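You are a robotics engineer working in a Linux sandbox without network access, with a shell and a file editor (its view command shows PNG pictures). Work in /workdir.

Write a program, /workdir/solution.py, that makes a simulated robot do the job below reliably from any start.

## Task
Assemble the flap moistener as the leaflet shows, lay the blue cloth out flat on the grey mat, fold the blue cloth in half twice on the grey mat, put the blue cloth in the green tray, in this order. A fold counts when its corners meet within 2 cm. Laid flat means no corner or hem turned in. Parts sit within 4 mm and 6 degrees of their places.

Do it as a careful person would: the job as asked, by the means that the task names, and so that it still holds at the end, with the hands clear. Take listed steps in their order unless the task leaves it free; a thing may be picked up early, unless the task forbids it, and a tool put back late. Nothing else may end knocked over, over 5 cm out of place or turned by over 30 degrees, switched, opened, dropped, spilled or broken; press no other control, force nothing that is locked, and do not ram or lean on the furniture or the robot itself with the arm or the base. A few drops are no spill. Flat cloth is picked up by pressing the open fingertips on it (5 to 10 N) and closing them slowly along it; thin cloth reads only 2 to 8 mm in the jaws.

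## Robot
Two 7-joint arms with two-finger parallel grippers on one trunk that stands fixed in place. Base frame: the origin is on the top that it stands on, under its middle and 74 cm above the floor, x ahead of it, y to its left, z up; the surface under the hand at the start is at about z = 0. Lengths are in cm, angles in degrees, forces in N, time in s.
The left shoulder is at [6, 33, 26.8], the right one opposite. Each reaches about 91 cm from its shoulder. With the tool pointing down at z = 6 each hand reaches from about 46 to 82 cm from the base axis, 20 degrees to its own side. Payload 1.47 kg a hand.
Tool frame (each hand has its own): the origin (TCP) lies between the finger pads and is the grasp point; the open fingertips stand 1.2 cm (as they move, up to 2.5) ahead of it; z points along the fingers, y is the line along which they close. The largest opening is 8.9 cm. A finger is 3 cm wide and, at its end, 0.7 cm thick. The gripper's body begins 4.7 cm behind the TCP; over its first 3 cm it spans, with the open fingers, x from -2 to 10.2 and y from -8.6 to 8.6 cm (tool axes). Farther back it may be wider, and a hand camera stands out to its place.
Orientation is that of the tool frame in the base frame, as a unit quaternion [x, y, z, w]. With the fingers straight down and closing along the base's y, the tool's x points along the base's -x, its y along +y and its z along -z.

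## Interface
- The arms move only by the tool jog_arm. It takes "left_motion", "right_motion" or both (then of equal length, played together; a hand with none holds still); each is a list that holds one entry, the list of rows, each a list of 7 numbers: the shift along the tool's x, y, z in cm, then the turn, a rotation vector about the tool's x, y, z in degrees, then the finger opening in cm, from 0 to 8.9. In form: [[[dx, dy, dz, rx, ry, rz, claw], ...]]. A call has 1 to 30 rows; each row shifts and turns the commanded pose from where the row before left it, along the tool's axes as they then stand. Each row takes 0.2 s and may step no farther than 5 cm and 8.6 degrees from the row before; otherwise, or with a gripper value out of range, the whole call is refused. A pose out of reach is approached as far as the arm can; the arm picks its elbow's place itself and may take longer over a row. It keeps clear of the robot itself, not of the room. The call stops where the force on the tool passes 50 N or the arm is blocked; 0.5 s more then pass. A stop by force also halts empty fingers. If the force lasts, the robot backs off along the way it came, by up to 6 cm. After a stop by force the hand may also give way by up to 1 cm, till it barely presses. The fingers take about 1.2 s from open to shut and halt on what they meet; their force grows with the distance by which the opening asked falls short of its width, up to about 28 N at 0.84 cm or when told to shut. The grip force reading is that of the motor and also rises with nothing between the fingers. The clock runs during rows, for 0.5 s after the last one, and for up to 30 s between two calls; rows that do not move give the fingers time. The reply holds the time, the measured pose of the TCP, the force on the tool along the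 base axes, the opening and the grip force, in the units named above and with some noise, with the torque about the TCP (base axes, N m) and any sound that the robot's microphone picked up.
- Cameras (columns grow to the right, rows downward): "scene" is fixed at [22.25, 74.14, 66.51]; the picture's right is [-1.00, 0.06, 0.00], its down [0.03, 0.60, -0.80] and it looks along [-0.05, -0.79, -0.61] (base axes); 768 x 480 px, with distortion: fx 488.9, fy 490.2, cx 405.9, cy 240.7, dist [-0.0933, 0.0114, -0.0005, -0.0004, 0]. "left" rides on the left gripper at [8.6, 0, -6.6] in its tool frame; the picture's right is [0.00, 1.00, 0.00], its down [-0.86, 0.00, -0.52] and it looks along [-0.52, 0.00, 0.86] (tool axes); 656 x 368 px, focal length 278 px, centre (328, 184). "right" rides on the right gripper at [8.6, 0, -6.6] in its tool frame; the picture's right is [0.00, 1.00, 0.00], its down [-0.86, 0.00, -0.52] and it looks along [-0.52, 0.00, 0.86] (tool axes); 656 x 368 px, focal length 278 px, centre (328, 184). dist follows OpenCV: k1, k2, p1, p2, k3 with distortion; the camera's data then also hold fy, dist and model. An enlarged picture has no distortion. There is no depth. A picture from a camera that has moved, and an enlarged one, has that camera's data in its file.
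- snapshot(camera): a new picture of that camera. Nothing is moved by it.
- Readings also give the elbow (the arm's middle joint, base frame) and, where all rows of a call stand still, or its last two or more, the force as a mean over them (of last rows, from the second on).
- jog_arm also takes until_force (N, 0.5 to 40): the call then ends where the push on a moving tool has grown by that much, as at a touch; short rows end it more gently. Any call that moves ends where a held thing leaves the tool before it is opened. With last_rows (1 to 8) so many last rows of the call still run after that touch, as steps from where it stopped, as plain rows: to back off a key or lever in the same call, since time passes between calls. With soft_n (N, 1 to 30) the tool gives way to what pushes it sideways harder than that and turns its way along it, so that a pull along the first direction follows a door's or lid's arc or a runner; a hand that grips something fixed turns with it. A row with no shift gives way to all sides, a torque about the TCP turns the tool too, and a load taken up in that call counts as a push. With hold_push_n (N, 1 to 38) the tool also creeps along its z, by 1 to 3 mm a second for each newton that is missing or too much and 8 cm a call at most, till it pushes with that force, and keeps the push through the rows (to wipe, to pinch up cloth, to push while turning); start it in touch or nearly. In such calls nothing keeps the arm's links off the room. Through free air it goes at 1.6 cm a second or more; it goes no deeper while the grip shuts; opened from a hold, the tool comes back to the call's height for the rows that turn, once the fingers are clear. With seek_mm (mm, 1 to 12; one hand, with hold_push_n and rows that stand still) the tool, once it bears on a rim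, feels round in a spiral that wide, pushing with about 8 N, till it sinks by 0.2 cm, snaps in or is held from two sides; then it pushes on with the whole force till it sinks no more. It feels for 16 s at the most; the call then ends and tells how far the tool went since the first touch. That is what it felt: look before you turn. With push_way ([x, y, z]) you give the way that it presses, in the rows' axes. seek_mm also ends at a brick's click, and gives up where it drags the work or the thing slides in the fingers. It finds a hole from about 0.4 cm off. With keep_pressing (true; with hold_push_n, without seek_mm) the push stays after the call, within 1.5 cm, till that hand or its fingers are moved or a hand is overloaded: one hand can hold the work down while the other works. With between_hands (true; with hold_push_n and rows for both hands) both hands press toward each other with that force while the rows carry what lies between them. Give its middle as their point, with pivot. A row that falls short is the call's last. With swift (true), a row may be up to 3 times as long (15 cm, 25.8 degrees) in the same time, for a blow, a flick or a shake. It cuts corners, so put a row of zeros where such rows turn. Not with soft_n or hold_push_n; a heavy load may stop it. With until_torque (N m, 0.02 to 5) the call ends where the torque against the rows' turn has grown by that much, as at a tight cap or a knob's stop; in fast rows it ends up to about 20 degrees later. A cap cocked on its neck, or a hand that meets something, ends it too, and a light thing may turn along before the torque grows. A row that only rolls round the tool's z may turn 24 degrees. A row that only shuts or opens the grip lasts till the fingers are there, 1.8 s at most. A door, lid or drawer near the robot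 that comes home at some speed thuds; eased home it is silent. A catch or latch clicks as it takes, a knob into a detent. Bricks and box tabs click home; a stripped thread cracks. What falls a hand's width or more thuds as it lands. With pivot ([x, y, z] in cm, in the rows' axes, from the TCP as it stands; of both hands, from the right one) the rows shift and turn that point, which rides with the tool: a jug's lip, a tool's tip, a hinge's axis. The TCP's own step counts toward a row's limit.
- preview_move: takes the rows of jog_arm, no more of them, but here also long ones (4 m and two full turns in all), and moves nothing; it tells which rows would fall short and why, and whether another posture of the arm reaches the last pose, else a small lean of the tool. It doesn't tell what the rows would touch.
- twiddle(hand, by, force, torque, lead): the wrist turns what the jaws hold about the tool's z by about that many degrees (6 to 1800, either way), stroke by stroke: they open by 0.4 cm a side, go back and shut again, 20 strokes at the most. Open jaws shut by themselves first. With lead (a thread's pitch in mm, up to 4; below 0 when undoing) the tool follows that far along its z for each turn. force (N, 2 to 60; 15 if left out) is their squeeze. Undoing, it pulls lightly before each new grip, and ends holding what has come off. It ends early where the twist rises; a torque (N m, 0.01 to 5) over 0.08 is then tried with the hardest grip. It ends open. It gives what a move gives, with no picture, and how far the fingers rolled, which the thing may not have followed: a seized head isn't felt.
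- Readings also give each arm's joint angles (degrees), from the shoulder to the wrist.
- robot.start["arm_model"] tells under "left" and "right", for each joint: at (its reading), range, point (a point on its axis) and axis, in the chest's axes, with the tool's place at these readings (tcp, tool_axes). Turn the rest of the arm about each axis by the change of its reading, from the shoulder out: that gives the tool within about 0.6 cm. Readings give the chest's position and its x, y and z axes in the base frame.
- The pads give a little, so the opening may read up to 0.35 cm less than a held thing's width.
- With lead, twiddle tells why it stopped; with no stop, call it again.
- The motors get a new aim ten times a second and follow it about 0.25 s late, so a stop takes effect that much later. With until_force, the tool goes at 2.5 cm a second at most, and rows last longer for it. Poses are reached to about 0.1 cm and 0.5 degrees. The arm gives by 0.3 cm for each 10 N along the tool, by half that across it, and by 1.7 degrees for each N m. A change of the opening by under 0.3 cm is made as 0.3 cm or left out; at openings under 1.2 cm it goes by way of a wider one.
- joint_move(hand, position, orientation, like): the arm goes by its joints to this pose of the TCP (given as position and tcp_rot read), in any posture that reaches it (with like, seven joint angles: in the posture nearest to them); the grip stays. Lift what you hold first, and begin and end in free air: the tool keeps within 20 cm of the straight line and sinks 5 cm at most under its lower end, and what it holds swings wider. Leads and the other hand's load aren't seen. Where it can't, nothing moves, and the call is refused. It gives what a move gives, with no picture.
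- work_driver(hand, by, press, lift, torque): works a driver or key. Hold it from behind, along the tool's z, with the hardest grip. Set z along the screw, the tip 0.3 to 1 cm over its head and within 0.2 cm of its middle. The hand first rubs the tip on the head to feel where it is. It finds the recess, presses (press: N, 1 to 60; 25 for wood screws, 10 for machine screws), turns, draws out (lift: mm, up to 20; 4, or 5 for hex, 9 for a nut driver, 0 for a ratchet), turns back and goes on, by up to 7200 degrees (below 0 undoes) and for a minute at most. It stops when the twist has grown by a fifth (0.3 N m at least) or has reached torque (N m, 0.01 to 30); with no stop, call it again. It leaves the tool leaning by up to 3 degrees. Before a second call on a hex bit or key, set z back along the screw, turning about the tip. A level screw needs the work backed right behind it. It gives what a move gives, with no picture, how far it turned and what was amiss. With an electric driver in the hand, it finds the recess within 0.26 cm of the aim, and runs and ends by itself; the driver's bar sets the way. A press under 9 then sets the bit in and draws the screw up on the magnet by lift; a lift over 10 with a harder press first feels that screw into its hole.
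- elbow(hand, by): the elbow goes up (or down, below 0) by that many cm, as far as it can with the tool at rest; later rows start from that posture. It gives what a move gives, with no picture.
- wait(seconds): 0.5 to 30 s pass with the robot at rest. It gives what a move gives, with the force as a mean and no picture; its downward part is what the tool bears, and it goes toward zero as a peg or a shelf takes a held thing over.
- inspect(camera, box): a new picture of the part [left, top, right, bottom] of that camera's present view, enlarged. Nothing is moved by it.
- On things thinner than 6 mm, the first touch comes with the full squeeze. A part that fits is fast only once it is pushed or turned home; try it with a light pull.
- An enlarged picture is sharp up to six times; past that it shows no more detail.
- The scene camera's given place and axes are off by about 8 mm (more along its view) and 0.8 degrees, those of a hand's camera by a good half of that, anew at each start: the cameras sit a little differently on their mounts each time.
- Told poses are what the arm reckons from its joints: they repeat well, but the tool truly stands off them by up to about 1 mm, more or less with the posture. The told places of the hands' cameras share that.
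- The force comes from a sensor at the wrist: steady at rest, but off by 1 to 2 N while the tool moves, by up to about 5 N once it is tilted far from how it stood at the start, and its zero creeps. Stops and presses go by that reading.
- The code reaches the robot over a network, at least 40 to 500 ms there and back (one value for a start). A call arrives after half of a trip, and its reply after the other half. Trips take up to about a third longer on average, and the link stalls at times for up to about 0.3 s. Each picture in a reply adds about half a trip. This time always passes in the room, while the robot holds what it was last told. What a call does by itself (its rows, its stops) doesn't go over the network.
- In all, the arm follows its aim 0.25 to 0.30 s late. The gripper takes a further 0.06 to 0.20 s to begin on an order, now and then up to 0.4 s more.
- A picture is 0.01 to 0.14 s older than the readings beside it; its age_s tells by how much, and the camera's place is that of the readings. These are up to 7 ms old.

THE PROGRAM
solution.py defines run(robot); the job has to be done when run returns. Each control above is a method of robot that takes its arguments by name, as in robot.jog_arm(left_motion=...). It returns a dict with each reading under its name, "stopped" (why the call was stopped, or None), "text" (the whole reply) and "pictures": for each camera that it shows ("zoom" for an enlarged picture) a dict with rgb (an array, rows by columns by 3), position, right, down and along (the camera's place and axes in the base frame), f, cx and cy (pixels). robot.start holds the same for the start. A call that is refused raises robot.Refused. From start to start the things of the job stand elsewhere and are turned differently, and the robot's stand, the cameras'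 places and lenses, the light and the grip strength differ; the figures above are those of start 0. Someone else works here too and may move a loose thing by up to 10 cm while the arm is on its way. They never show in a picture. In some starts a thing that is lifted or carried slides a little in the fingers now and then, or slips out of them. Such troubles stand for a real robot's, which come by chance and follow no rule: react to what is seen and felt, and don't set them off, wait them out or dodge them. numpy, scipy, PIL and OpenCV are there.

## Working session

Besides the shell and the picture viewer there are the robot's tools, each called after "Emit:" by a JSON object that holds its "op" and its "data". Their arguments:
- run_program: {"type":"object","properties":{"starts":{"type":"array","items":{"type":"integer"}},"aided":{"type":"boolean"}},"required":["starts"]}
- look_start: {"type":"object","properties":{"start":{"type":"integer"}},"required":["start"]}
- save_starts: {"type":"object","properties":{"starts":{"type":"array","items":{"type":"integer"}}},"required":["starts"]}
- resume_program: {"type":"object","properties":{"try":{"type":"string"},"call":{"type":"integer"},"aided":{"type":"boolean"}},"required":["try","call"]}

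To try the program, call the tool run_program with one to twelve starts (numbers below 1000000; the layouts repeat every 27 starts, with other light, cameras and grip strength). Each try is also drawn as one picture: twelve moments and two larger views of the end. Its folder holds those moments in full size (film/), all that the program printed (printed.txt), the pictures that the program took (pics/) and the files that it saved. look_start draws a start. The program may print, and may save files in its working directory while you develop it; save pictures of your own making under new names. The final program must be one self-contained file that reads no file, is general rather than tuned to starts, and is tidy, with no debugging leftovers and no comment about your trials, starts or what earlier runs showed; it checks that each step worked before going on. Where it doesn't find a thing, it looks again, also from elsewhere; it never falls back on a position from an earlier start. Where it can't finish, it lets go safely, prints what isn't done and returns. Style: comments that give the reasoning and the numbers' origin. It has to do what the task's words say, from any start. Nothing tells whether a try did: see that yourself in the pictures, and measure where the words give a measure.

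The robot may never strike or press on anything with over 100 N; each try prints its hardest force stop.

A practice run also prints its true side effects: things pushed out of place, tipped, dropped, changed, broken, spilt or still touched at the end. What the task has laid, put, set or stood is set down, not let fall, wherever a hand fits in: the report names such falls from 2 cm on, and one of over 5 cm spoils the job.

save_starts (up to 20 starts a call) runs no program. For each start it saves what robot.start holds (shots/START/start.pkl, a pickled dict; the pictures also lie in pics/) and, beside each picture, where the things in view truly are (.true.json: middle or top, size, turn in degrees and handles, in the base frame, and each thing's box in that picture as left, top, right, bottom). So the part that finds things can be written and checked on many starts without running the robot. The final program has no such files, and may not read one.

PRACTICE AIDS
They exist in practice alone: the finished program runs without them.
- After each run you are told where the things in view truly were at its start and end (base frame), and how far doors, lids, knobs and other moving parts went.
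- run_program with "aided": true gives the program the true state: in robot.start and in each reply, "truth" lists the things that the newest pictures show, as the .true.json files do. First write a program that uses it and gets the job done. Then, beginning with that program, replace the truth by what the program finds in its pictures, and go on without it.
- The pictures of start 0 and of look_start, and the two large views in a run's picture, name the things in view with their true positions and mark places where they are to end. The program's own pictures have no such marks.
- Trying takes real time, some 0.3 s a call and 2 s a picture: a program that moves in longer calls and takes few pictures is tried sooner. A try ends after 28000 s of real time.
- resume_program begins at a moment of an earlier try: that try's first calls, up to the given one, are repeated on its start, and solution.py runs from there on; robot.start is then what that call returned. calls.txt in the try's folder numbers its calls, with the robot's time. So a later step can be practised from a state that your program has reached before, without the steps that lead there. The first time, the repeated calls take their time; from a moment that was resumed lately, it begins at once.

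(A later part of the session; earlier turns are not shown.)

```bash
cd /workdir; cat src/i_assemble.py; cat dev/devlib.py dev/clothlog.py dev/fl.py dev/exp22.py dev/tail.py dev/which.py dev/exp11.py dev/build.sh dev/res.sh
```

```text
# ---------------------------------------------------------------------------------------------
# Assembling the moistener
# ---------------------------------------------------------------------------------------------

HOVER = 6.5      # from this far over a grasp the hand's camera has the part in mid picture
LIFT = 1.3       # parts are carried this low, so that one that slips out comes to no harm
LYING = (9, 9, 0.2, 0.6, 0.6, 30)      # spreads for a part that lies on the level
ASKEW = (9, 9, 1.0, 8, 8, 30)          # and for one that may have landed on something


def grasp_pose(part, origin, side, pitch):
    """The tool's pose with the jaws shut on a part whose origin is there."""
    r = hand_down(side, pitch)
    return origin + UP * part.grip - r[:, 2] * tip_lead(part.width), r


def sides_for(part, yaw):
    """The headings of the camera with which a hand holds a part in line with this yaw."""
    return (yaw + 90, yaw - 90) if part.round else (yaw, yaw + 180)


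class Assembly:
    """The leaflet's steps: the well on the foot, then wick, roller and collar on the well."""

    def __init__(self, rig, mat, views):
        self.rig, self.mat = rig, mat
        self.foot, self.well, self.wick, self.roller, self.collar = self.parts = (
            Foot(), Well(), Wick(), Roller(), Collar())
        self.built, known = [self.foot], []
        for part in (self.foot, self.well, self.wick, self.collar, self.roller):
            part.put(*search(views, part, (28, 0), 70, known)[0][1:])
            known.append(part)
        self.rig.obstacles["chock"] = Box(self.roller.p, self.roller.yaw, 5.5, 5.5, 1.2)
        self.note()

    def note(self):
        self.rig.obstacles.update({part.name: part.box() for part in self.parts})

    def others(self, part):
        return [other for other in self.parts if other is not part]

    def bearer(self, part):
        return self.foot if part is self.well else self.well

    # ---- finding ----

    def sight(self, arm, part, spans, spreads=LYING, view=None):
        """Correct a part's pose from where the hand is; False if it is not there."""
        view = view or self.rig.look(arm, part.corners(spans[0]))
        spans = (*spans[:5], 0 if part.round else spans[5])
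        screens = [other for other in self.others(part) if dist(other.p, part.p) < 15
                   and not (part in self.built and other in self.built)]
        found = Fit(view, part, spreads, screens=screens).adopt(spans)
        self.note()
        return found

    def examine(self, part, spans, spreads=LYING):
        """Like sight(), with whichever idle hand gets the best view."""
        view = self.rig.look_down(part.corners(1.0), 25, enlarge=True)
        return self.sight(None, part, spans, spreads, view)

    def hunt(self, part):
        """Find a part that is not where it was: round that place first, then all over the top."""
        last, views, tried = at(part.p, 0), [], []
        taken = [other for other in self.others(part) if other not in self.built]
        rounds = [[last], [last], [last + at(22 * way(a), 0) for a in (0, 90, 180, 270)]]
        for spots, reach in zip(rounds, (16, 25, 50)):
            for spot in spots:
                try:
                    views.append(self.rig.look_down(
                        Box(spot, 0, 16, 16, 1).corners()[::2], 45,
                        not_from=views[-1].pose()[0] if views else None))
                except Trouble:
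                    continue
            for score, xy, yaw in search(views, part, last, reach, taken)[:3] if views else ():
                if score < 0.12 or any(dist(xy, other) < 1.5 for other in tried):
                    continue
                tried.append(xy)
                part.put(xy, yaw, part.p[2] if part in self.built else None)
                try:
                    if self.examine(part, (2, 2, 0, 0, 0, 18), ASKEW):
                        return
                except Trouble:
                    continue
            part.put(last, part.yaw, part.p[2])
        raise Trouble(f"the {part.name} is not to be found")

    def hunt_base(self):
        """Find the foot, with what stands on it; the well shows best once it is there."""
        lead = self.built[min(len(self.built) - 1, 1)]
        if not self.examine(lead, (2, 2, 0, 0, 0, 18)):
            self.hunt(lead)
        self.align(lead)

    def align(self, lead):
        """Have the parts that are built so far stand where this one of them is seen."""
        for part in self.built:
            part.put(lead.p, lead.yaw, 0 if part is self.foot else self.seat_of(part)[2])
        self.note()

    def seat_of(self, part):
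        return self.bearer(part).p + UP * part.seat

    # ---- choosing a hand ----

    def room(self, arm, part, origin, side, pitch, skip):
        """The clearance for taking or leaving a part there, and for hovering over that place."""
        (p, r), least = grasp_pose(part, origin, side, pitch), 2.5
        other = self.rig.fixed_bulk(self.rig.other(arm))
        for rise in (0, HOVER):
            room, q = self.rig.best_posture(arm, p + UP * rise, r, part.width + part.spare, skip,
                                            other)
            if q is None:
                return room
            least = min(least, room)
        return least - max(abs(q[6]) - 110, 0) / 40

    def placings(self, arm, part, pitch, seat, yaw):
        """(clearance, side) of the better way round for this hand to put a part in its place."""
        skip = [other.name for other in (part, *self.built, self.well)]
        return max((self.room(arm, part, seat, side, pitch, skip)
                    - abs(wrap(side - side_of(arm.r))) / 900 * arm.busy, side)
                   for side in sides_for(part, yaw))

    def takings(self, part):
        """{(arm, pitch): (clearance, side)} for the ways to take a part where it lies."""
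        sides = range(0, 360, 30) if part.round else (part.yaw, part.yaw + 180)
        skip = [part.name] + [other.name for other in self.built if dist(other.p, part.p) < 4]
        skip += ["chock"] * (part is self.roller)
        return {(arm, pitch): max((self.room(arm, part, part.p, side, pitch, skip)
                                   - abs(pitch) / 30, side) for side in sides)
                for arm in self.rig.arms.values() for pitch in part.pitches}

    def best_way(self, part, takings, seat, yaw):
        """(clearance, arm, side, pitch) of the best way to take a part and put it in place."""
        best = (-99.0, None, 0, 0)
        for (arm, pitch), (room, side) in sorted(takings.items(), key=lambda item: -item[1][0]):
            if room > best[0]:
                room = min(room, self.placings(arm, part, pitch, seat, yaw)[0] - abs(pitch) / 30)
                best = max(best, (room, arm, side, pitch), key=lambda way_: way_[0])
        return best

    # ---- the foot ----

    def make_room(self):
        """Slide the foot a little where it lies too close to the robot for the hands to work."""
        foot, rest = self.foot, self.parts[1:]
        takings = {part: self.takings(part) for part in rest}
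        limits = {part: min(max(takings[part].values())[0], 1.3) for part in rest}

        def lack(xy):
            """How much less room the hands have at a foot there than they have anyway."""
            return max(limits[part] - self.best_way(
                part, takings[part], at(xy, part.seat + (part is not self.well)), foot.yaw)[0]
                for part in rest)

        for _ in range(3):
            now = lack(foot.p)
            if now < 0.5:
                return
            slides = []
            for wall, aside in itertools.product(range(0, 360, 90), (0, 25, -25)):
                for length in (3, 6, 9, 13):
                    end = foot.p[:2] + length * way(foot.yaw + wall + aside)
                    lane = self.lane(end)
                    if lane < -0.5:
                        break
                    # The cloth will need the middle of the mat.
                    cost = (max(lack(end), 0) + length / 30 + abs(aside) / 100 + max(1 - lane, 0)
                            + max(25 - dist(end, self.mat[:2]), 0) / 6)
                    slides.append((cost, wall, end))
            for cost, wall, end in sorted(slides, key=lambda slide: slide[0])[:6]:
                if cost < now and self.slide(foot.yaw + wall, 3.3 if wall % 180 == 0 else 1.9, end):
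                    break
            else:
                return
            self.hunt_base()

    def lane(self, end):
        """The least gap to other things that the foot has at the end and midway of a slide."""
        foot = self.foot
        rim = Foot.outline[::3, :3] @ foot.r.T
        points = np.vstack([rim + at(foot.p[:2] + (end - foot.p[:2]) * s, 0) for s in (0.5, 1)])
        robot = np.vstack([MAST[:1]] + [arm.shape[:1] for arm in self.rig.arms.values()])
        return min(gap(np.c_[points, np.ones(len(points))], robot),
                   *(thing.distance(points).min() for name, thing in self.rig.obstacles.items()
                     if name != foot.name))

    def slide(self, toward, reach, end):
        """Draw the foot to `end` with shut fingertips in its pocket; False if no hand can."""
        rig, foot = self.rig, self.foot
        start = at(foot.p[:2] + way(toward) * reach, 1.0)
        shift = at(end - foot.p[:2] + way(toward) * 0.3, 0)
        options = []
        for arm, side, lean in itertools.product(rig.arms.values(), (90, -90), LEANS):
            p, r, _ = tip_pose(start, toward + side, 0, lean)
            other = rig.fixed_bulk(rig.other(arm))
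            room = min(rig.best_posture(arm, p + step, r, 0, [foot.name], other)[0]
                       for step in (0 * UP, 4 * UP, shift))
            options.append((min(room, 2) - np.linalg.norm(lean) / 30, arm, p, r))
        room, arm, p, r = max(options, key=lambda option: option[0])
        if room < -1:
            return False
        rig.travel(arm, p + 4 * UP, r, 0, [foot.name])
        rig.move(arm, p + 1.2 * UP)
        rig.move(arm, p - 0.3 * UP, step=0.15, until_force=2.5)
        if arm.p[2] - p[2] < 0.95:
            rig.move(arm, arm.aim_p + 0.1 * UP)
            rig.move(arm, arm.aim_p + shift, step=0.5, until_force=18)
            foot.p = foot.p + at(arm.p - p, 0) - at(way(toward) * 0.3, 0)
        rig.move(arm, arm.aim_p - at(way(toward) * 0.4, 0))
        rig.move(arm, arm.aim_p + 6 * UP)
        return True

    # ---- taking and placing ----

    def take(self, part):
        """Pick a part up; returns the arm and its pitch."""
        rig = self.rig
        for _ in range(3):
            room, arm, side, pitch = self.best_way(part, self.takings(part), self.seat_of(part),
                                                   self.bearer(part).yaw)
            if room < -1.5:
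                raise Trouble(f"no hand can take the {part.name} to its place")
            p, r = grasp_pose(part, part.p, side, pitch)
            rig.travel(arm, p + HOVER * UP, r, part.width + part.spare)
            before, yaw = part.p, part.yaw
            if not self.sight(arm, part, (2, 2, 0, 0, 0, 18), LYING if part.p[2] < 0.5 else ASKEW):
                self.hunt(part)
            elif dist(before, part.p) < 1.2 and (part.round or abs(wrap(yaw - part.yaw)) < 10):
                break
        else:
            raise Trouble(f"the {part.name} does not stay put")
        p, r = grasp_pose(part, part.p, side + (0 if part.round else wrap(part.yaw - yaw)), pitch)
        rig.move(arm, p + UP * (part.size[2] - part.grip + 1.0), r)
        if rig.move(arm, p, step=0.4, until_force=4):
            raise Trouble(f"the fingers met something beside the {part.name}")
        rig.settle(arm, p, r, 0.08)
        # Asking for 1 cm less than the width gives the full squeeze.
        rig.move(arm, claw=part.width - 1.0)
        if not -0.6 < arm.opening - part.width < 0.35:
            raise Trouble(f"the jaws did not shut on the {part.name}")
        arm.busy, self.held = True, (arm.r.T @ (part.p - arm.p), arm.r.T @ part.r)
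        if rig.move(arm, p + UP * (LIFT + 1.2 * (part is self.roller)), step=0.8):
            raise Trouble(f"the {part.name} slipped")
        return arm, pitch

    def follow_hand(self, arm, part):
        part.p, part.r = arm.p + arm.r @ self.held[0], arm.r @ self.held[1]

    def carry(self, arm, part, origin, side, pitch):
        """Bring the held part's origin to a place, as low over the top as the things allow."""
        self.follow_hand(arm, part)
        hull = part.hull()[::4]
        r = hand_down(side, pitch)
        self.rig.travel(arm, origin - r @ self.held[0], r, skip=[part.name],
                        load=np.c_[(hull - arm.p) @ arm.r, np.zeros(len(hull))])

    def free_spot(self, arm, part, near, lengths, side, pitch):
        """The spot of the top nearest the held part, at one of these lengths from a point."""
        self.follow_hand(arm, part)
        hull = (part.hull()[::4] - part.p) @ arm.r @ hand_down(side, pitch).T
        things = [thing for name, thing in self.rig.obstacles.items() if name != part.name]
        for length in lengths:
            spots = [at(near[:2] + length * way(bearing), 0) for bearing in range(0, 360, 15)]
            for spot in sorted(spots, key=lambda spot: dist(spot, part.p)):
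                if (min(thing.distance(hull + spot).min() for thing in things) > 1.2
                        and self.room(arm, part, spot + UP * LIFT, side, pitch, [part.name]) > 1):
                    return spot
        return None

    def see_held(self, arm, part):
        """Measure how the part sits in the fingers now: it may have slid or turned in them."""
        self.follow_hand(arm, part)
        view = self.rig.look(arm, part.corners(1.2))
        for sink, spans in ((0, (0.6, 0, 0.6, 0, 9, 0)), (1.2, (2.0, 0, 1.8, 0, 30, 0))):
            part.p = part.p + sink * arm.r[:, 2]
            fit = Fit(view, part, (3, 0.1, 1.0, 0.7, 12, 0.7), arm.r)
            if fit.adopt(spans) and (sink or fit.share > 0.75):
                self.held = (arm.r.T @ (part.p - arm.p), arm.r.T @ part.r)
                return
            self.follow_hand(arm, part)
        raise Trouble(f"the {part.name} is not seen in the fingers")

    def aim(self, arm, part, origin, yaw):
        """The tool's pose that has the held part level, in line with this yaw and its origin there."""
        along = part.r[:, 0]
        if part.round:
            along = np.cross(np.cross(part.r[:, 2], arm.r[:, 1]), part.r[:, 2])
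        top = np.cross(along, np.cross(UP, along)) if part is self.roller else part.r[:, 2]
        want = at(way(heading(along) + wrap(yaw - heading(along), 180)), 0)
        swing = Rotation.align_vectors([want, UP], [unit(along), unit(top)])[0].as_matrix()
        half = part.size[2] / 2
        return origin + UP * half + swing @ (arm.p - part.middle()), swing @ arm.r

    def place(self, arm, part, pitch):
        """Set the held part into its place and let go."""
< truncated lines 298-315 >
...0.4, 0, 0, 0, 3)):
                self.hunt_base()
                continue
            seat = self.seat_of(part)
            p, r = self.aim(arm, part, seat, bearer.yaw)
            upright = grasp_pose(part, seat, side_of(r), pitch)
            if dist(p, upright[0]) > (0.75 if part.round else 1.6) or np.linalg.norm(
                    rotvec(r.T @ upright[1])) > (9 if part.round else 18):
                raise Trouble(f"the {part.name} has slid too far in the fingers")
            if self.insert(arm, part, p, r):
                return
        raise Trouble(f"the {part.name} does not go into its place")

    def insert(self, arm, part, p, r):
        """Lower the held part to its place; there let go and rise. False if it is held up."""
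        rig, over = self.rig, p + UP * (part.entry - part.seat + 0.5)
        if rig.move(arm, at(over, arm.aim_p[2]), r, step=1.5) or rig.move(arm, over, step=1.5):
            raise Trouble(f"the {part.name} slipped")
        rig.settle(arm, over, r)
        stopped = rig.move(arm, p + UP * (part.short - 0.15), step=0.15, until_force=5)
        if stopped and "left the tool" in stopped:
            raise Trouble(f"the {part.name} slipped")
        if arm.p[2] - p[2] > part.short + 0.3:
            rig.move(arm, over + 1.5 * UP, step=1.5)
            return False
        if stopped:
            rig.move(arm, arm.p + 0.05 * UP)
        opening = part.width + (0.3 if part.round else part.spare)
        rig.jog({arm: [(arm.aim_p, arm.aim_r, opening)]})
        arm.busy = False
        rig.move(arm, over + UP * (0.5 - part.grip), step=0.8)
        rig.move(arm, p + UP * (HOVER + 1), claw=part.width + part.spare)
        return True

    def in_place(self, part, arm=None):
        """Look whether a part sits in its place, to better than the task's 4 mm and 6 degrees."""
        bearer = self.bearer(part)
        view = (self.rig.look(arm, bearer.corners(1.0)) if arm else
                self.rig.look_down(bearer.corners(1.0), 25, enlarge=True))
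        part.put(bearer.p, bearer.yaw, self.seat_of(part)[2])
        if part.round and not Fit(view, bearer, LYING).adopt((0.8, 0.8, 0, 0, 0, 6)):
            return False
        seen = Fit(view, part, (9, 9, 0.6, 4, 4, 30), screens=self.built, least=0.3).adopt(
            (1.6, 1.6, 0.8, 0, 0, 0 if part.round else 12))
        miss = part.middle() - self.seat_of(part) - UP * part.size[2] / 2
        lean = abs(part.r[2, 0]) if part is self.roller else np.hypot(*part.r[:2, 2])
        # But for the wick, a part that lies level at the right height can only be in its place.
        return (seen and np.hypot(*miss[:2]) < (0.34 if part.round else 0.5) and abs(miss[2]) < 0.3
                and lean < np.radians(4)
                and (part.round or abs(wrap(part.yaw - bearer.yaw, 180)) < 4))

    def let_go(self, part):
        """After trouble: set down whatever is still held, and lift the hands clear."""
        for arm in self.rig.arms.values():
            if arm.busy:
                if arm.opening > part.width - 0.7:
                    self.set_down(arm, part)
                self.follow_hand(arm, part)
                part.put(part.p, part.yaw)
                arm.busy = False
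            if arm.p[2] < 13:
                self.rig.move(arm, at(arm.aim_p, 13), step=2)

    def set_down(self, arm, part):
        """Stand the held part on the nearest free spot of the top and open the jaws."""
        rig, side = self.rig, side_of(arm.r)
        self.follow_hand(arm, part)
        spot = self.free_spot(arm, part, part.p, (0, 4, 8, 12, 16, 22), side, 0)
        if spot is not None and dist(spot[:2], part.p[:2]) > 1:
            self.carry(arm, part, at(spot, part.p[2] + 2), side, 0)
            self.follow_hand(arm, part)
        rig.move(arm, *self.aim(arm, part, at(part.p, min(part.p[2], 3)), part.yaw), step=2)
        rig.move(arm, arm.aim_p - 3.5 * UP, step=0.25, until_force=4)
        rig.move(arm, claw=part.width + part.spare)

    def add(self, part):
        """One step of the leaflet, done anew until the part is seen in its place."""
        for _ in range(7):
            try:
                arm, pitch = self.take(part)
                self.place(arm, part, pitch)
                if self.in_place(part, arm) or self.in_place(part):
                    self.built.append(part)
                    return self.align(self.well)
            except Trouble as trouble:
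                print(f"{part.name}: {trouble}; looking again")
                self.let_go(part)
                self.hunt(part)
        raise Trouble(f"the {part.name} is not in its place")

    def build(self):
        self.hunt_base()
        self.make_room()
        for part in self.parts[1:]:
            self.add(part)


# ---- DEV ONLY ----
import builtins, pickle, time
_log = open('log.txt', 'w')
np.set_printoptions(precision=2, suppress=True, linewidth=200)
def log(*a): builtins.print(*a, file=_log, flush=True)
class Spy:
    def __init__(s, robot):
        s._r = robot; s.start = robot.start; s.Refused = robot.Refused; s.T = {}; s.n = 0; s.calls = open('spy.txt', 'w'); s.t0 = time.time(); s.note(robot.start); s.pics = []
        s.keep('start', robot.start); SPY.append(s)
    def note(s, r):
        for x in r.get('truth', []): s.T.setdefault(x['name'], {}).update(x)
        if 'left_position' in r: s.last = r
    def keep(s, tag, r):
        for c, p in r.get('pictures', {}).items():
            q = {k: v for k, v in p.items() if k != 'rgb'}; q['png'] = cv2.imencode('.png', p['rgb'][..., ::-1])[1]
            s.pics.append(dict(n=s.n, tag=tag, cam=c, pic=q, truth=r.get('truth'), read={k: v for k, v in s.last.items() if k.startswith(('left_', 'right_', 'time'))}))
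            pickle.dump(s.pics[-1], open('pics.pkl', 'ab'))
    def __getattr__(s, name):
        f = getattr(s._r, name)
        def call(**k):
            s.n += 1
            try: r = f(**k)
            except s._r.Refused as e:
                builtins.print(s.n, name, 'REFUSED', e, file=s.calls, flush=True); raise
            s.note(r); s.keep(k.get('camera', name), r)
            hs = [h for h in HANDS if h + '_motion' in k or k.get('hand') == h]
            o = {a: b for a, b in k.items() if not a.endswith('_motion') and a not in ('position', 'orientation', 'like', 'hand')}
            msg = [x[:170] for x in r['text'].split('\n') if 'left_position' in r and not x.startswith(('left_', 'right_', 'chest', 'time_s')) and 'joints allow' not in x]
            builtins.print(s.n, '%.0f' % (time.time() - s.t0), r.get('time_s', ''), name, o, *['%s%d p%s f%s o%s q%s' % (h[0].upper(), len(k[h + '_motion'][0]) if h + '_motion' in k else 0, r[h + '_position'], r[h + '_wrist_force'], r[h + '_opening'], [int(x) for x in r[h + '_joint angles']]) for h in hs if h + '_position' in r], *msg, file=s.calls, flush=True)
            return r
        return call
def truth_obstacles(rig, T):
    for n, x in T.items():
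        if 'centre' in x and 'size' in x and 'cloth' not in n:
            sz = x['size'] if n != 'white roller' else [3.8, 8.8, 4.2]
            rig.obstacles[n] = Box(x['centre'][:2], x['yaw'], sz[0], sz[1], x['foot_top_z'][1])
    if 'grey mat' in T and 'moistener leaflet' in T:
        m = np.array(T['grey mat']['top'][:2]); n = way(T['grey mat']['yaw'] + 90)
        if n @ (np.array(T['moistener leaflet']['centre'][:2]) - m) < 0: n = -n
        rig.obstacles['wall'] = Wall(m + 48.5 * n, n)
def cam_pose(eye, side, lean=0.0):
    r = hand_down(side, CAMERA_LEAN - lean)
    return np.asarray(eye, float) - r @ CAMERA_AT, r
def guarded(f):
    def run(robot):
        try: f(robot)
        except Exception as e:
            import traceback; log(traceback.format_exc()[-1200:]); builtins.print('EXC', repr(e)[:100])
    return run

def _wrap(cls, name, show):
    f = getattr(cls, name)
    def g(self, *a, **k):
        t0 = time.process_time(); r = f(self, *a, **k); m = show(self, a, r)
        if m is not None: log(SPY[0].n, name, m, '(%.0fs)' % (time.process_time() - t0) if time.process_time() - t0 > 3 else '')
        return r
    setattr(cls, name, g)
SPY = []
FITS = open('fits.pkl', 'wb')
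def _fit(s, a, r):
    p = s.part; pts = s.edges(np.zeros(6))[0] @ p.r.T + p.p; u = s.view.project(pts)
    pickle.dump(dict(n=SPY[0].n, name=p.name, share=s.share, u=u, shown=s.view.shows(u)), FITS); FITS.flush()
    return '%s %.2f %s yaw %.1f tilt %.1f moved %s' % (p.name, s.share, p.p, p.yaw, np.degrees(np.arccos(min(p.r[2, 2], 1))), (p.middle() - s.middle) @ s.axes)
_wrap(Fit, 'adopt', _fit)
_wrap(Assembly, 'take', lambda s, a, r: '%s %s pitch %s open %s' % (a[0].name, r[0].name, r[1], r[0].opening))
_wrap(Assembly, 'insert', lambda s, a, r: '%s %s' % (a[1].name, r))
_wrap(Assembly, 'in_place', lambda s, a, r: '%s %s %s' % (a[0].name, r, (a[0].p - s.seat_of(a[0])) @ s.bearer(a[0]).r))
_wrap(Assembly, 'slide', lambda s, a, r: '%s %s' % (a, r))
_wrap(Assembly, 'make_room', lambda s, a, r: '')
_wrap(Assembly, 'hunt', lambda s, a, r: a[0].name)
def print(*a): log(SPY[0].n if SPY else '', 'PRINT', *a); builtins.print(*[str(x).replace('; the commanded pose is now the measured one', '').replace('; looking again', '') for x in a])
def tc(tag):
    s = SPY[0]; t = s.T.get('blue cloth')
    if t: log(s.n, tag, 'truth', t['own_corners'], t['lies_open'], t['top_z'])
def _look(s, a, r):
    tc('look'); q = r.quad()
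    pickle.dump(dict(n=SPY[0].n, loop=r.loop, corners=[(c.xy, c.angle) for c in r.corners], truth=SPY[0].T.get('blue cloth')), OUTS); OUTS.flush()
    return 'area %.2f long %.0f sides %s cut %s over %.1f hems %s' % (r.area / CLOTH_SIDE ** 2, dist(*[c.xy for c in r.ends()]), sides_of(q), np.array([-r.depth(c) for c in q]), s.overhang(q), [round(h[0], 2) for h in r.hems()[:3]])
OUTS = open('outs.pkl', 'wb')
_wrap(ClothHands, 'look', _look)
_wrap(ClothHands, 'pinched', lambda s, a, r: '%s +%.1f %s o %.2f f %s' % (a[0].name, a[1], a[0].tips(), a[0].opening, a[0].force))
_wrap(ClothHands, 'still_there', lambda s, a, r: None if min(x[1] for x in s.agreement) > 0.85 else '%s %s' % (r, np.array(s.agreement).ravel()))
_wrap(Spreader, 'stretch', lambda s, a, r: '%.1f %s %s' % (r, s.arms[0].force, s.arms[1].force))
_wrap(Spreader, 'spread', lambda s, a, r: '%s %s' % (a[3], r))
_wrap(Spreader, 'trail', lambda s, a, r: '')
_lay = Spreader.laying
_rel = ClothHands.release
def _release(s, *a):
    log(SPY[0].n, 'release', *['%s %s %d %.2f' % (x.name[0], x.tips(), side_of(x.r), x.opening) for x in a[0]]); _rel(s, *a)
ClothHands.release = _release
def cloth_job(robot):
    robot = Spy(robot); rig = Rig(robot)
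    mat, views = survey(rig)
    pickle.dump({h: rig.arms[h].mount for h in HANDS}, open('mounts.pkl', 'wb'))
    tray = rig.obstacles['tray'] = patch(views, greenness, 0.12, 1.1, 200)
    job = Assembly(rig, mat, views)
    b = patch(views, navy, 0.9, 3.3, 70)
    pickle.dump((mat, rig.obstacles.keys().__repr__()), open('mat.pkl', 'wb'))
    pickle.dump({n: (type(o).__name__, o.__dict__) for n, o in rig.obstacles.items()}, open('room.pkl', 'wb'))
    return rig, Folder(rig, mat, b.centre, [Box(job.well.p, job.well.yaw, 10.4, 7.6, 6)]), tray
def finish(rig, job, tray, outline):
    a = job.fold_once(outline); outline = job.look(26, 36, 0.4)
    b = job.fold_again(outline, a, tray); outline = job.look(16, 28, 0.7)
    del rig.obstacles['tray']; job.planner.known.clear()
    job.to_tray(outline, (a, b), tray); outline = job.look(20, 30, 1.1)
def K(): return np.array(SPY[0].T['blue cloth']['own_corners'])
def report(tag, folds):
    k = K(); D = np.linalg.norm(k[:, None] - k[None], axis=2); X = np.linalg.norm(k[:, None, :2] - k[None, :, :2], axis=2)
    if folds == 2: log('  ##', tag, 'D %.1f xy %.1f' % (D.max(), X.max()), k.tolist())
    else:
        ps = min((((0, 1), (2, 3)), ((0, 3), (1, 2))), key=lambda ps: D[ps[0]] + D[ps[1]]); log('  ##', tag, 'D', *['%.1f (xy %.1f)' % (D[p], X[p]) for p in ps], k.tolist())
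def start_job(robot):
    robot, rig, mat = resumed(robot)
    return Folder(rig, mat, np.mean(robot.T['blue cloth']['own_corners'], axis=0), [])
def spin(job, xy, side, by, shift=(0, 0)):
    arm, poses, _ = job.one_hand([(0, [Spot(xy + np.array(shift) * s, z, sd + by * s, FULL_OPEN) for s, z in ((0, 7), (0, 0), (1, 0), (1, 7))]) for sd in (side, side + 180)])
    job.approach(poses); (p, r, _), (end, end_r, _) = poses[1][arm], poses[2][arm]
    job.rig.move(arm, p + 1.5 * UP, r); job.touch(arm, p); here = (arm.aim_p, arm.aim_r, FULL_OPEN)
    job.rig.jog({arm: [here] + job.rig.line(here, (end + arm.aim_p - p, end_r, FULL_OPEN), count=20)}, hold_push_n=4); job.release([arm], poses[-1])
def run(robot):
    job = start_job(robot); outline = job.look(26, 36, 0.4); report('start', 1)
    spin(job, outline.centre, 0, 90); outline = job.look(26, 36, 0.4); report('spun', 1)
    spin(job, outline.centre, 90, 0, (-7, 0)); outline = job.look(26, 36, 0.4); report('pushed', 1)
    spin(job, outline.centre, 90, -90); outline = job.look(26, 36, 0.4); report('spun', 1)
    job.fold(outline, way(-90), way(180)); outline = job.look(16, 28, 0.7); report('fold2', 2)
    spin(job, outline.centre, 0, 90, (-3, 5)); outline = job.look(16, 28, 0.7); report('spun', 2)
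run = guarded(run)
KEYS = {(39.01, -3.42, 29.02): 0, (37.02, 12.82, 35.31): 1, (36.34, 14.65, 35.22): 2, (38.47, -7.21, 35.34): 3, (44.28, 13.66, 29.13): 4, (37.06, 12.71, 33.71): 5, (38.71, 51.1, 32.05): 6, (38.88, 4.24, 30.57): 7, (45.57, -8.11, 27.4): 8, (38.99, -3.53, 27.53): 9, (38.68, 6.12, 31.48): 10, (45.19, 10.37, 27.34): 11, (48.57, -8.87, 25.11): 12, (38.79, 5.19, 29.45): 13, (36.94, 13.01, 35.1): 14, (42.87, 17.21, 28.23): 15, (45.88, 5.94, 24.86): 16, (46.27, -0.14, 25.44): 17, (46.28, -0.65, 27.43): 18, (56.7, 6.63, 26.03): 19, (43.13, 16.77, 27.16): 20, (38.62, 6.47, 29.14): 21, (38.87, -4.76, 27.69): 22, (37.93, 9.89, 29.03): 23, (37.72, 10.51, 31.34): 24, (38.49, -7.35, 31.79): 25, (38.64, 6.28, 33.72): 26, (38.92, -4.0, 28.96): 27, (38.77, 5.32, 30.91): 28}
def which(robot): return min(KEYS.items(), key=lambda k: dist(k[0], robot.start["left_position"]))[1]
def run(robot):
    robot = Spy(robot); rig = Rig(robot)
    mat, views = survey(rig)
    pickle.dump({h: rig.arms[h].mount for h in HANDS}, open('mounts.pkl', 'wb'))
    rig.obstacles['tray'] = patch(views, greenness, 0.12, 1.1, 200)
    job = Assembly(rig, mat, views)
    def cue(v):
        return navy(v)
    b = patch(views, cue, 0.9, 3.3, 70); rig.obstacles['cloth'] = b; log('cloth', b.centre, b.half)
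    job.build()
    builtins.print('built')
#!/bin/bash
cd /workdir; cat src/[a-y]_*.py dev/devlib.py "$@" > solution.py; python3 -m py_compile solution.py; date
#!/bin/bash
# res.sh n : logs and montage of the newest n runs
cd /workdir/dev; R=$(ls ../runs | tail -$1)
for r in $R; do echo "== $r"; grep -v " look " ../runs/$r/log.txt | grep -v "## flat\|release" | grep -v "^  File\|^    \|^Trace\|^$" | cut -c1-230; done; H=${H:-17} python3 outs.py ${2:-6} ${3:-0.8} $R
```

```bash
cd /workdir; cat dev/t_plan.py dev/t_home.py dev/t_why.py dev/mkstate.py dev/outs.py; sed -n 295,318p src/i_assemble.py
```

```text
# offline: can the cloth steps be planned in every layout?
from t_feas import *
import time
np.set_printoptions(precision=1,suppress=True)
MATS={3:8,12:8,18:8}
def mat_of(s,T):
    if 'grey mat' in T: m=T['grey mat']; return np.array([*m['top'][:2],m['yaw']])
    if s in MATS: return np.array([13.6,-9,-45])
    return np.array([28.3,{0:9,4:24,7:19,16:19,17:14,19:19,21:19}[s],-90])
def square(c,yaw,a=CLOTH_SIDE,b=CLOTH_SIDE): return Outline(placed(np.array([[-a,-b,0],[a,-b,0],[a,b,0],[-a,b,0]])/2,(*c,yaw))[:,:2])
class Stop(Exception): pass
def setup(s):
    rig,T=start_rig(s); mat=mat_of(s,T); n=way(mat[2]+90); n=n*np.sign(n@(np.array(T['moistener leaflet']['centre'][:2])-mat[:2])); rig.obstacles['wall']=Wall(mat[:2]+48.5*n,n)
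    for k in ('blue well','felt wick','white roller','steel collar','grey mat'): rig.obstacles.pop(k,None)
    f=T['moistener foot']; rig.obstacles['moistener foot']=Box(f['centre'],f['yaw'],11.2,8,7.2)
    if s%27!=6: rig.obstacles['shirts']=Box(mat[:2]+35*left_of(n),mat[2],20,24,7)
    return rig,T,mat,Folder(rig,mat,mat,[])
if __name__=='__main__':
  for s in map(int,sys.argv[1:]):
    rig,T,mat,job=setup(s); t0=time.time(); k=np.array(T['blue cloth']['own_corners'])[:,:2]; out=str(s)
    def lap():
        global t0
        t=time.time()-t0; t0=time.time(); return ' (%.0fs)'%t
    g=Grip(k[1],unit(k[3]-k[1]),CORNER_PINCH); sc,poses,A=max(((*job.trailing(a,at(g.xy,0),sd,g.spots(sd)),a) for a in job.arms for sd in g.sides),key=lambda x:x[0])
    if poses is None: print(s,'no trail'); continue
    a,b=poses[-5][A][0][:2],poses[-1][A][0][:2]; out+=' trail %.1f %s %s>%s'%(sc,A.name[0],a,b)+lap()
    w=unit(b-a); l=left_of(w); o=Outline(np.array([a+2*w,a+7*w-5*l,b-5*w-5*l,b,b-5*w+5*l,a+7*w+5*l]))
    got=[]; job.pinch=lambda *a:None; job.lead=lambda *a:None; job.release=lambda *a:None; rig.make_way=lambda *a:None; rig.travel=lambda *a,**k:None
    bb=job.best_bed
    def spy(*a,**k):
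        r=bb(*a,**k)
        if r[1] is not None: got.append((r[0],r[2],a[3] if len(a)>3 else 0))
        return r
    job.best_bed=spy
    def go(o,a,b,span):
        got.clear(); job.stretch=lambda x:span
        if not job.spread(o,a,b,span): return None
        sc,how,inside=got[-1]; return how[0],'%.1f %s>%d%s'%(sc,how[0][1],how[0][2]%360,' flip' if inside*wrap(how[1]-how[0][2])<0 else '')
    r=go(o,*o.ends(),34.0)
    if r is None: print(out,'no chord'); continue
    bed=r[0]; out+=' chord '+r[1]+lap(); w,l=way(bed[2]),way(bed[2]+90); o=Outline(np.array([bed[1]+10*w+19*l,bed[1]+10*w-19*l,bed[1]-10*w]))
    rs=[go(o,a,b,24.0) for _,a,b in o.hems()]; out+=' hem %s'%[r and r[1] for r in rs]+lap()
    rs=[r for r in rs if r]
    if rs:
        bed=rs[0][0]; o=square(bed[1],bed[2])
        a,b=min(((a,b) for _,a,b in o.hems()),key=lambda ab:(ab[0].xy+ab[1].xy)@way(bed[2])); r=go(o,a,b,24.0); out+=' again %s'%(r and r[1])+lap()
        if r: bed=r[0]; o=square(bed[1],bed[2])
        try:
            a=job.fold_once(o); o=square(bed[1]+a*7,heading(a),14.2); out+=' f1>%d'%heading(a)
            b=job.fold_again(o,a,Box(T['green tray']['top'],0,21,21,2.2)); o=square(bed[1]+a*7+b*7,heading(a),14.2,14.2); out+=' f2>%d'%heading(b)
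            t=rig.obstacles.pop('green tray',None) or Box(T['green tray']['top'],T['green tray']['yaw'],21,21,2.2); job.planner.known.clear(); job.to_tray(o,(a,b),t); out+=' tray'
        except Trouble as e: out+=' '+str(e)
    print(out+lap(),flush=True)
from t_plan import *
def things(s,T): return ' '.join('%s%s'%(k.split()[-1][:4],np.round(T[k]['centre'][:2]).astype(int).tolist()) for k in ('moistener foot','blue well','felt wick','white roller','steel collar') if k in T)
for s in map(int,sys.argv[2:]):
    rig,T,mat,job=setup(s); t0=time.time()
    t=rig.obstacles.pop('green tray',None) or (Box(T['green tray']['top'],T['green tray']['yaw'],21,21,2.2) if 'green tray' in T else Box((58,-52) if abs(mat[2]+45)<5 else (30,-45),mat[2],21,21,2.2))
    if sys.argv[1]=='0': del rig.obstacles['moistener foot']
    out='%d mat %s'%(s,mat)
    try:
        q=rectangle_at(mat[:2],way(mat[2]),28.4,28.4); sc,m,i=job.site(q,job.first_folds()); q=q+m-mat[:2]; a=way(mat[2]+90*i)
        out+=' | f1 %.1f %s over %.1f >%d %.0fs'%(sc,m,job.overhang(q),heading(a),time.time()-t0); t0=time.time()
        q=rectangle_at(m+a*7.1,a,14.2,28.4); sc,m2,i=job.site(q,job.second_folds(a,t)); b=left_of(a)*(1-2*i)
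        out+=' | f2 %.1f %s over %.1f >%d %.0fs'%(sc,m2,job.overhang(q-q.mean(0)+m2),heading(b),time.time()-t0)
    except Trouble as e: out+=' FAIL %.0fs'%(time.time()-t0)
    print(out,flush=True)
from t_plan import *
def why(job,quad,out,crease=None):
    order=np.argsort(quad@out); res=[]
    for held in (order[:2],order[1::-1]):
        pairs={arm:(job.grip_at(quad,i,out,crease),job.grip_at(quad,next(k for k in order[2:] if (k-i)%2),out,crease)) for arm,i in zip(job.arms,held)}
        for turned in itertools.product((0,1),repeat=2):
            arcs=[job.arc(g,h,g.sides[w]) for (g,h),w in zip(pairs.values(),turned)]
            sp=[dict(zip(job.arms,b)) for b in zip(*arcs)]
            one=[[job.planner.fit(a,s[a])[0] for s in sp] for a in job.arms]; both=[job.planner.plan([s],-50)[0] for s in sp]
            res.append((np.clip(both,-3,2).sum(),turned,[round(x[1].side)%360 for x in arcs],one,both,job.planner.plan(sp,-50)))
    for r in (max(res[:4],key=lambda r:r[0]),max(res[4:],key=lambda r:r[0])):
     f=lambda x:' '.join('%4.1f'%v if v>-50 else '   x' for v in x)
     print(' out %4d'%heading(out),r[2],'L',f(r[3][0]),'\n'+' '*20,'R',f(r[3][1]),'\n'+' '*20,'B',f(r[4]),'plan %.1f'%r[5][0],r[5][1] is not None and job.planner.passable(r[5][1]))
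if __name__=='__main__':
  s=int(sys.argv[1]); rig,T,mat,job=setup(s); del rig.obstacles['moistener foot']; c=np.array(eval(sys.argv[2]),float)
  for a in eval(sys.argv[3]): why(job,rectangle_at(c,way(mat[2]),28.4,28.4),way(a))
# mkstate.py RUN... : embed what a resumed run needs (arm model, mounts, mat, obstacles) in dev/state.py
import sys,os,pickle,base64,json,glob,numpy as np
D=[]
for name in sys.argv[1:]:
    run='/workdir/runs/'+name; s=int(run.split('start')[1])
    st=pickle.load(open(f'/workdir/shots/{s if s<29 else s%27}/start.pkl','rb'))
    extra={k:st[k] for k in ('arm_model','chest position')}
    extra['pictures']={h:dict(f=st['pictures'][h]['f'],rgb=np.zeros((368,656,0),np.uint8)) for h in('left','right')}
    T={}
    for f in glob.glob(f'/workdir/shots/{s if s<29 else s%27}/**/*.true.json',recursive=True):
        d=json.load(open(f)); d=d if isinstance(d,list) else d.get('things',d)
        for x in d: T.setdefault(x['name'],{}).update(x)
    room=pickle.load(open(run+'/room.pkl','rb')) if os.path.exists(run+'/room.pkl') else None
    D.append(dict(start=s,extra=extra,mounts=pickle.load(open(run+'/mounts.pkl','rb')),mat=pickle.load(open(run+'/mat.pkl','rb'))[0],T=T,room=room,scene=st['pictures']['scene']['position']))
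open('state.py','w').write('import base64\nSTATES = pickle.loads(base64.b64decode(%r))\nSTATE = {}\n'%base64.b64encode(pickle.dumps(D))+'''
def resumed(robot):
    robot = Spy(robot); now = robot.wait(seconds=0.5); eye = robot.snapshot(camera='scene')['pictures']['scene']['position']
    STATE.update(min(STATES, key=lambda s: dist(s['scene'], eye)))
    robot.start = {**now, **STATE['extra']}; rig = Rig(robot)
    for h, a in rig.arms.items(): a.mount[:] = STATE['mounts'][h]; a.claw = 0 if a.opening < 1.2 else min(a.opening, 8.9)
    pickle.dump(STATE['mounts'], open('mounts.pkl', 'wb')); pickle.dump((STATE['mat'], ''), open('mat.pkl', 'wb'))
    if STATE['room']:
        for n, (c, d) in STATE['room'].items(): o = globals()[c].__new__(globals()[c]); o.__dict__.update(d); rig.obstacles[n] = o
    else: truth_obstacles(rig, STATE['T'])
    pickle.dump({n: (type(o).__name__, o.__dict__) for n, o in rig.obstacles.items()}, open('room.pkl', 'wb'))
    return robot, rig, STATE['mat']
''')
from tops import *
# outs.py cols scale run:n,n | run (all) : ortho views of the cloth looks, with outline and true corners
ims=[];lab=[]
for a in sys.argv[3:]:
    run,_,ns=a.partition(':'); run='/workdir/runs/'+[d for d in sorted(os.listdir('/workdir/runs')) if d.endswith(run) or d==run][-1]; O={}
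    f=open(run+'/outs.pkl','rb')
    while True:
        try: o=pickle.load(f); O[o['n']]=o
        except EOFError: break
    rig,vs,_=load(run,1,9999,pickle.load(open(run+'/mounts.pkl','rb'))) if 0 else (None,None,None)
    rb=type('R',(),{})(); rb.start=pickle.load(open('/workdir/shots/1/start.pkl','rb')); rig=Rig(rb); M=pickle.load(open(run+'/mounts.pkl','rb'))
    for d in pics(run):
        if d['n'] in O and (not ns or str(d['n']) in ns.split(',')):
            o=O[d['n']]; h=d['tag']; rig.take(d['read']); rig.arms[h].mount[:]=M[h]; v=View(d['pic'],rig.arms[h],[])
            H=float(os.environ.get('H',20)); im,P=ortho(v,(o['loop'].min(0)+o['loop'].max(0))/2,int(H),int(160/H)); im=(255*(im/255.)**0.7).astype(np.uint8)
            for c,ang in o['corners']: cv2.circle(im,P(c),2,(0,255,0),-1)
            for i,k in enumerate((o['truth'] or {}).get('own_corners',[])): cv2.circle(im,P(k),5,(0,0,255),1); cv2.putText(im,str(i),(P(k)[0]+6,P(k)[1]),0,0.4,(0,255,255),1)
            ims.append(im); lab.append('%s:%d'%(run.split('start')[1],d['n']))
mont(ims,int(sys.argv[1]),'/workdir/view/a.png',float(sys.argv[2]),lab)

    def place(self, arm, part, pitch):
        """Set the held part into its place and let go."""
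        rig, bearer = self.rig, self.bearer(part)
        for attempt in range(5):
            room, side = self.placings(arm, part, pitch, self.seat_of(part), bearer.yaw)
            if room < -1.5:
                raise Trouble(f"this hand cannot put the {part.name} in its place")
            beside = self.free_spot(arm, part, bearer.p, (8, 10, 12, 14), side, pitch)
            if beside is not None and dist(part.p[:2], bearer.p[:2]) > 15:
                self.carry(arm, part, beside + UP * LIFT, side, pitch)
                self.see_held(arm, part)
            # Held a little high and back, the part leaves its place open to the camera.
            self.carry(arm, part, at(bearer.p[:2] - way(side) * (1.5 if room > 1.5 else 0),
                                     bearer.p[2] + part.entry + 2.5), side, pitch)
            self.see_held(arm, part)
            view = rig.look(arm, bearer.corners(1.0))
            view.hide(part.hull())
            screens = [other for other in self.built if other is not bearer]
            fit = Fit(view, bearer, LYING, screens=screens, least=0.25)
            if not fit.adopt((0.4, 0.4, 0, 0, 0, 3)):
                self.hunt_base()
                continue
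            seat = self.seat_of(part)
```

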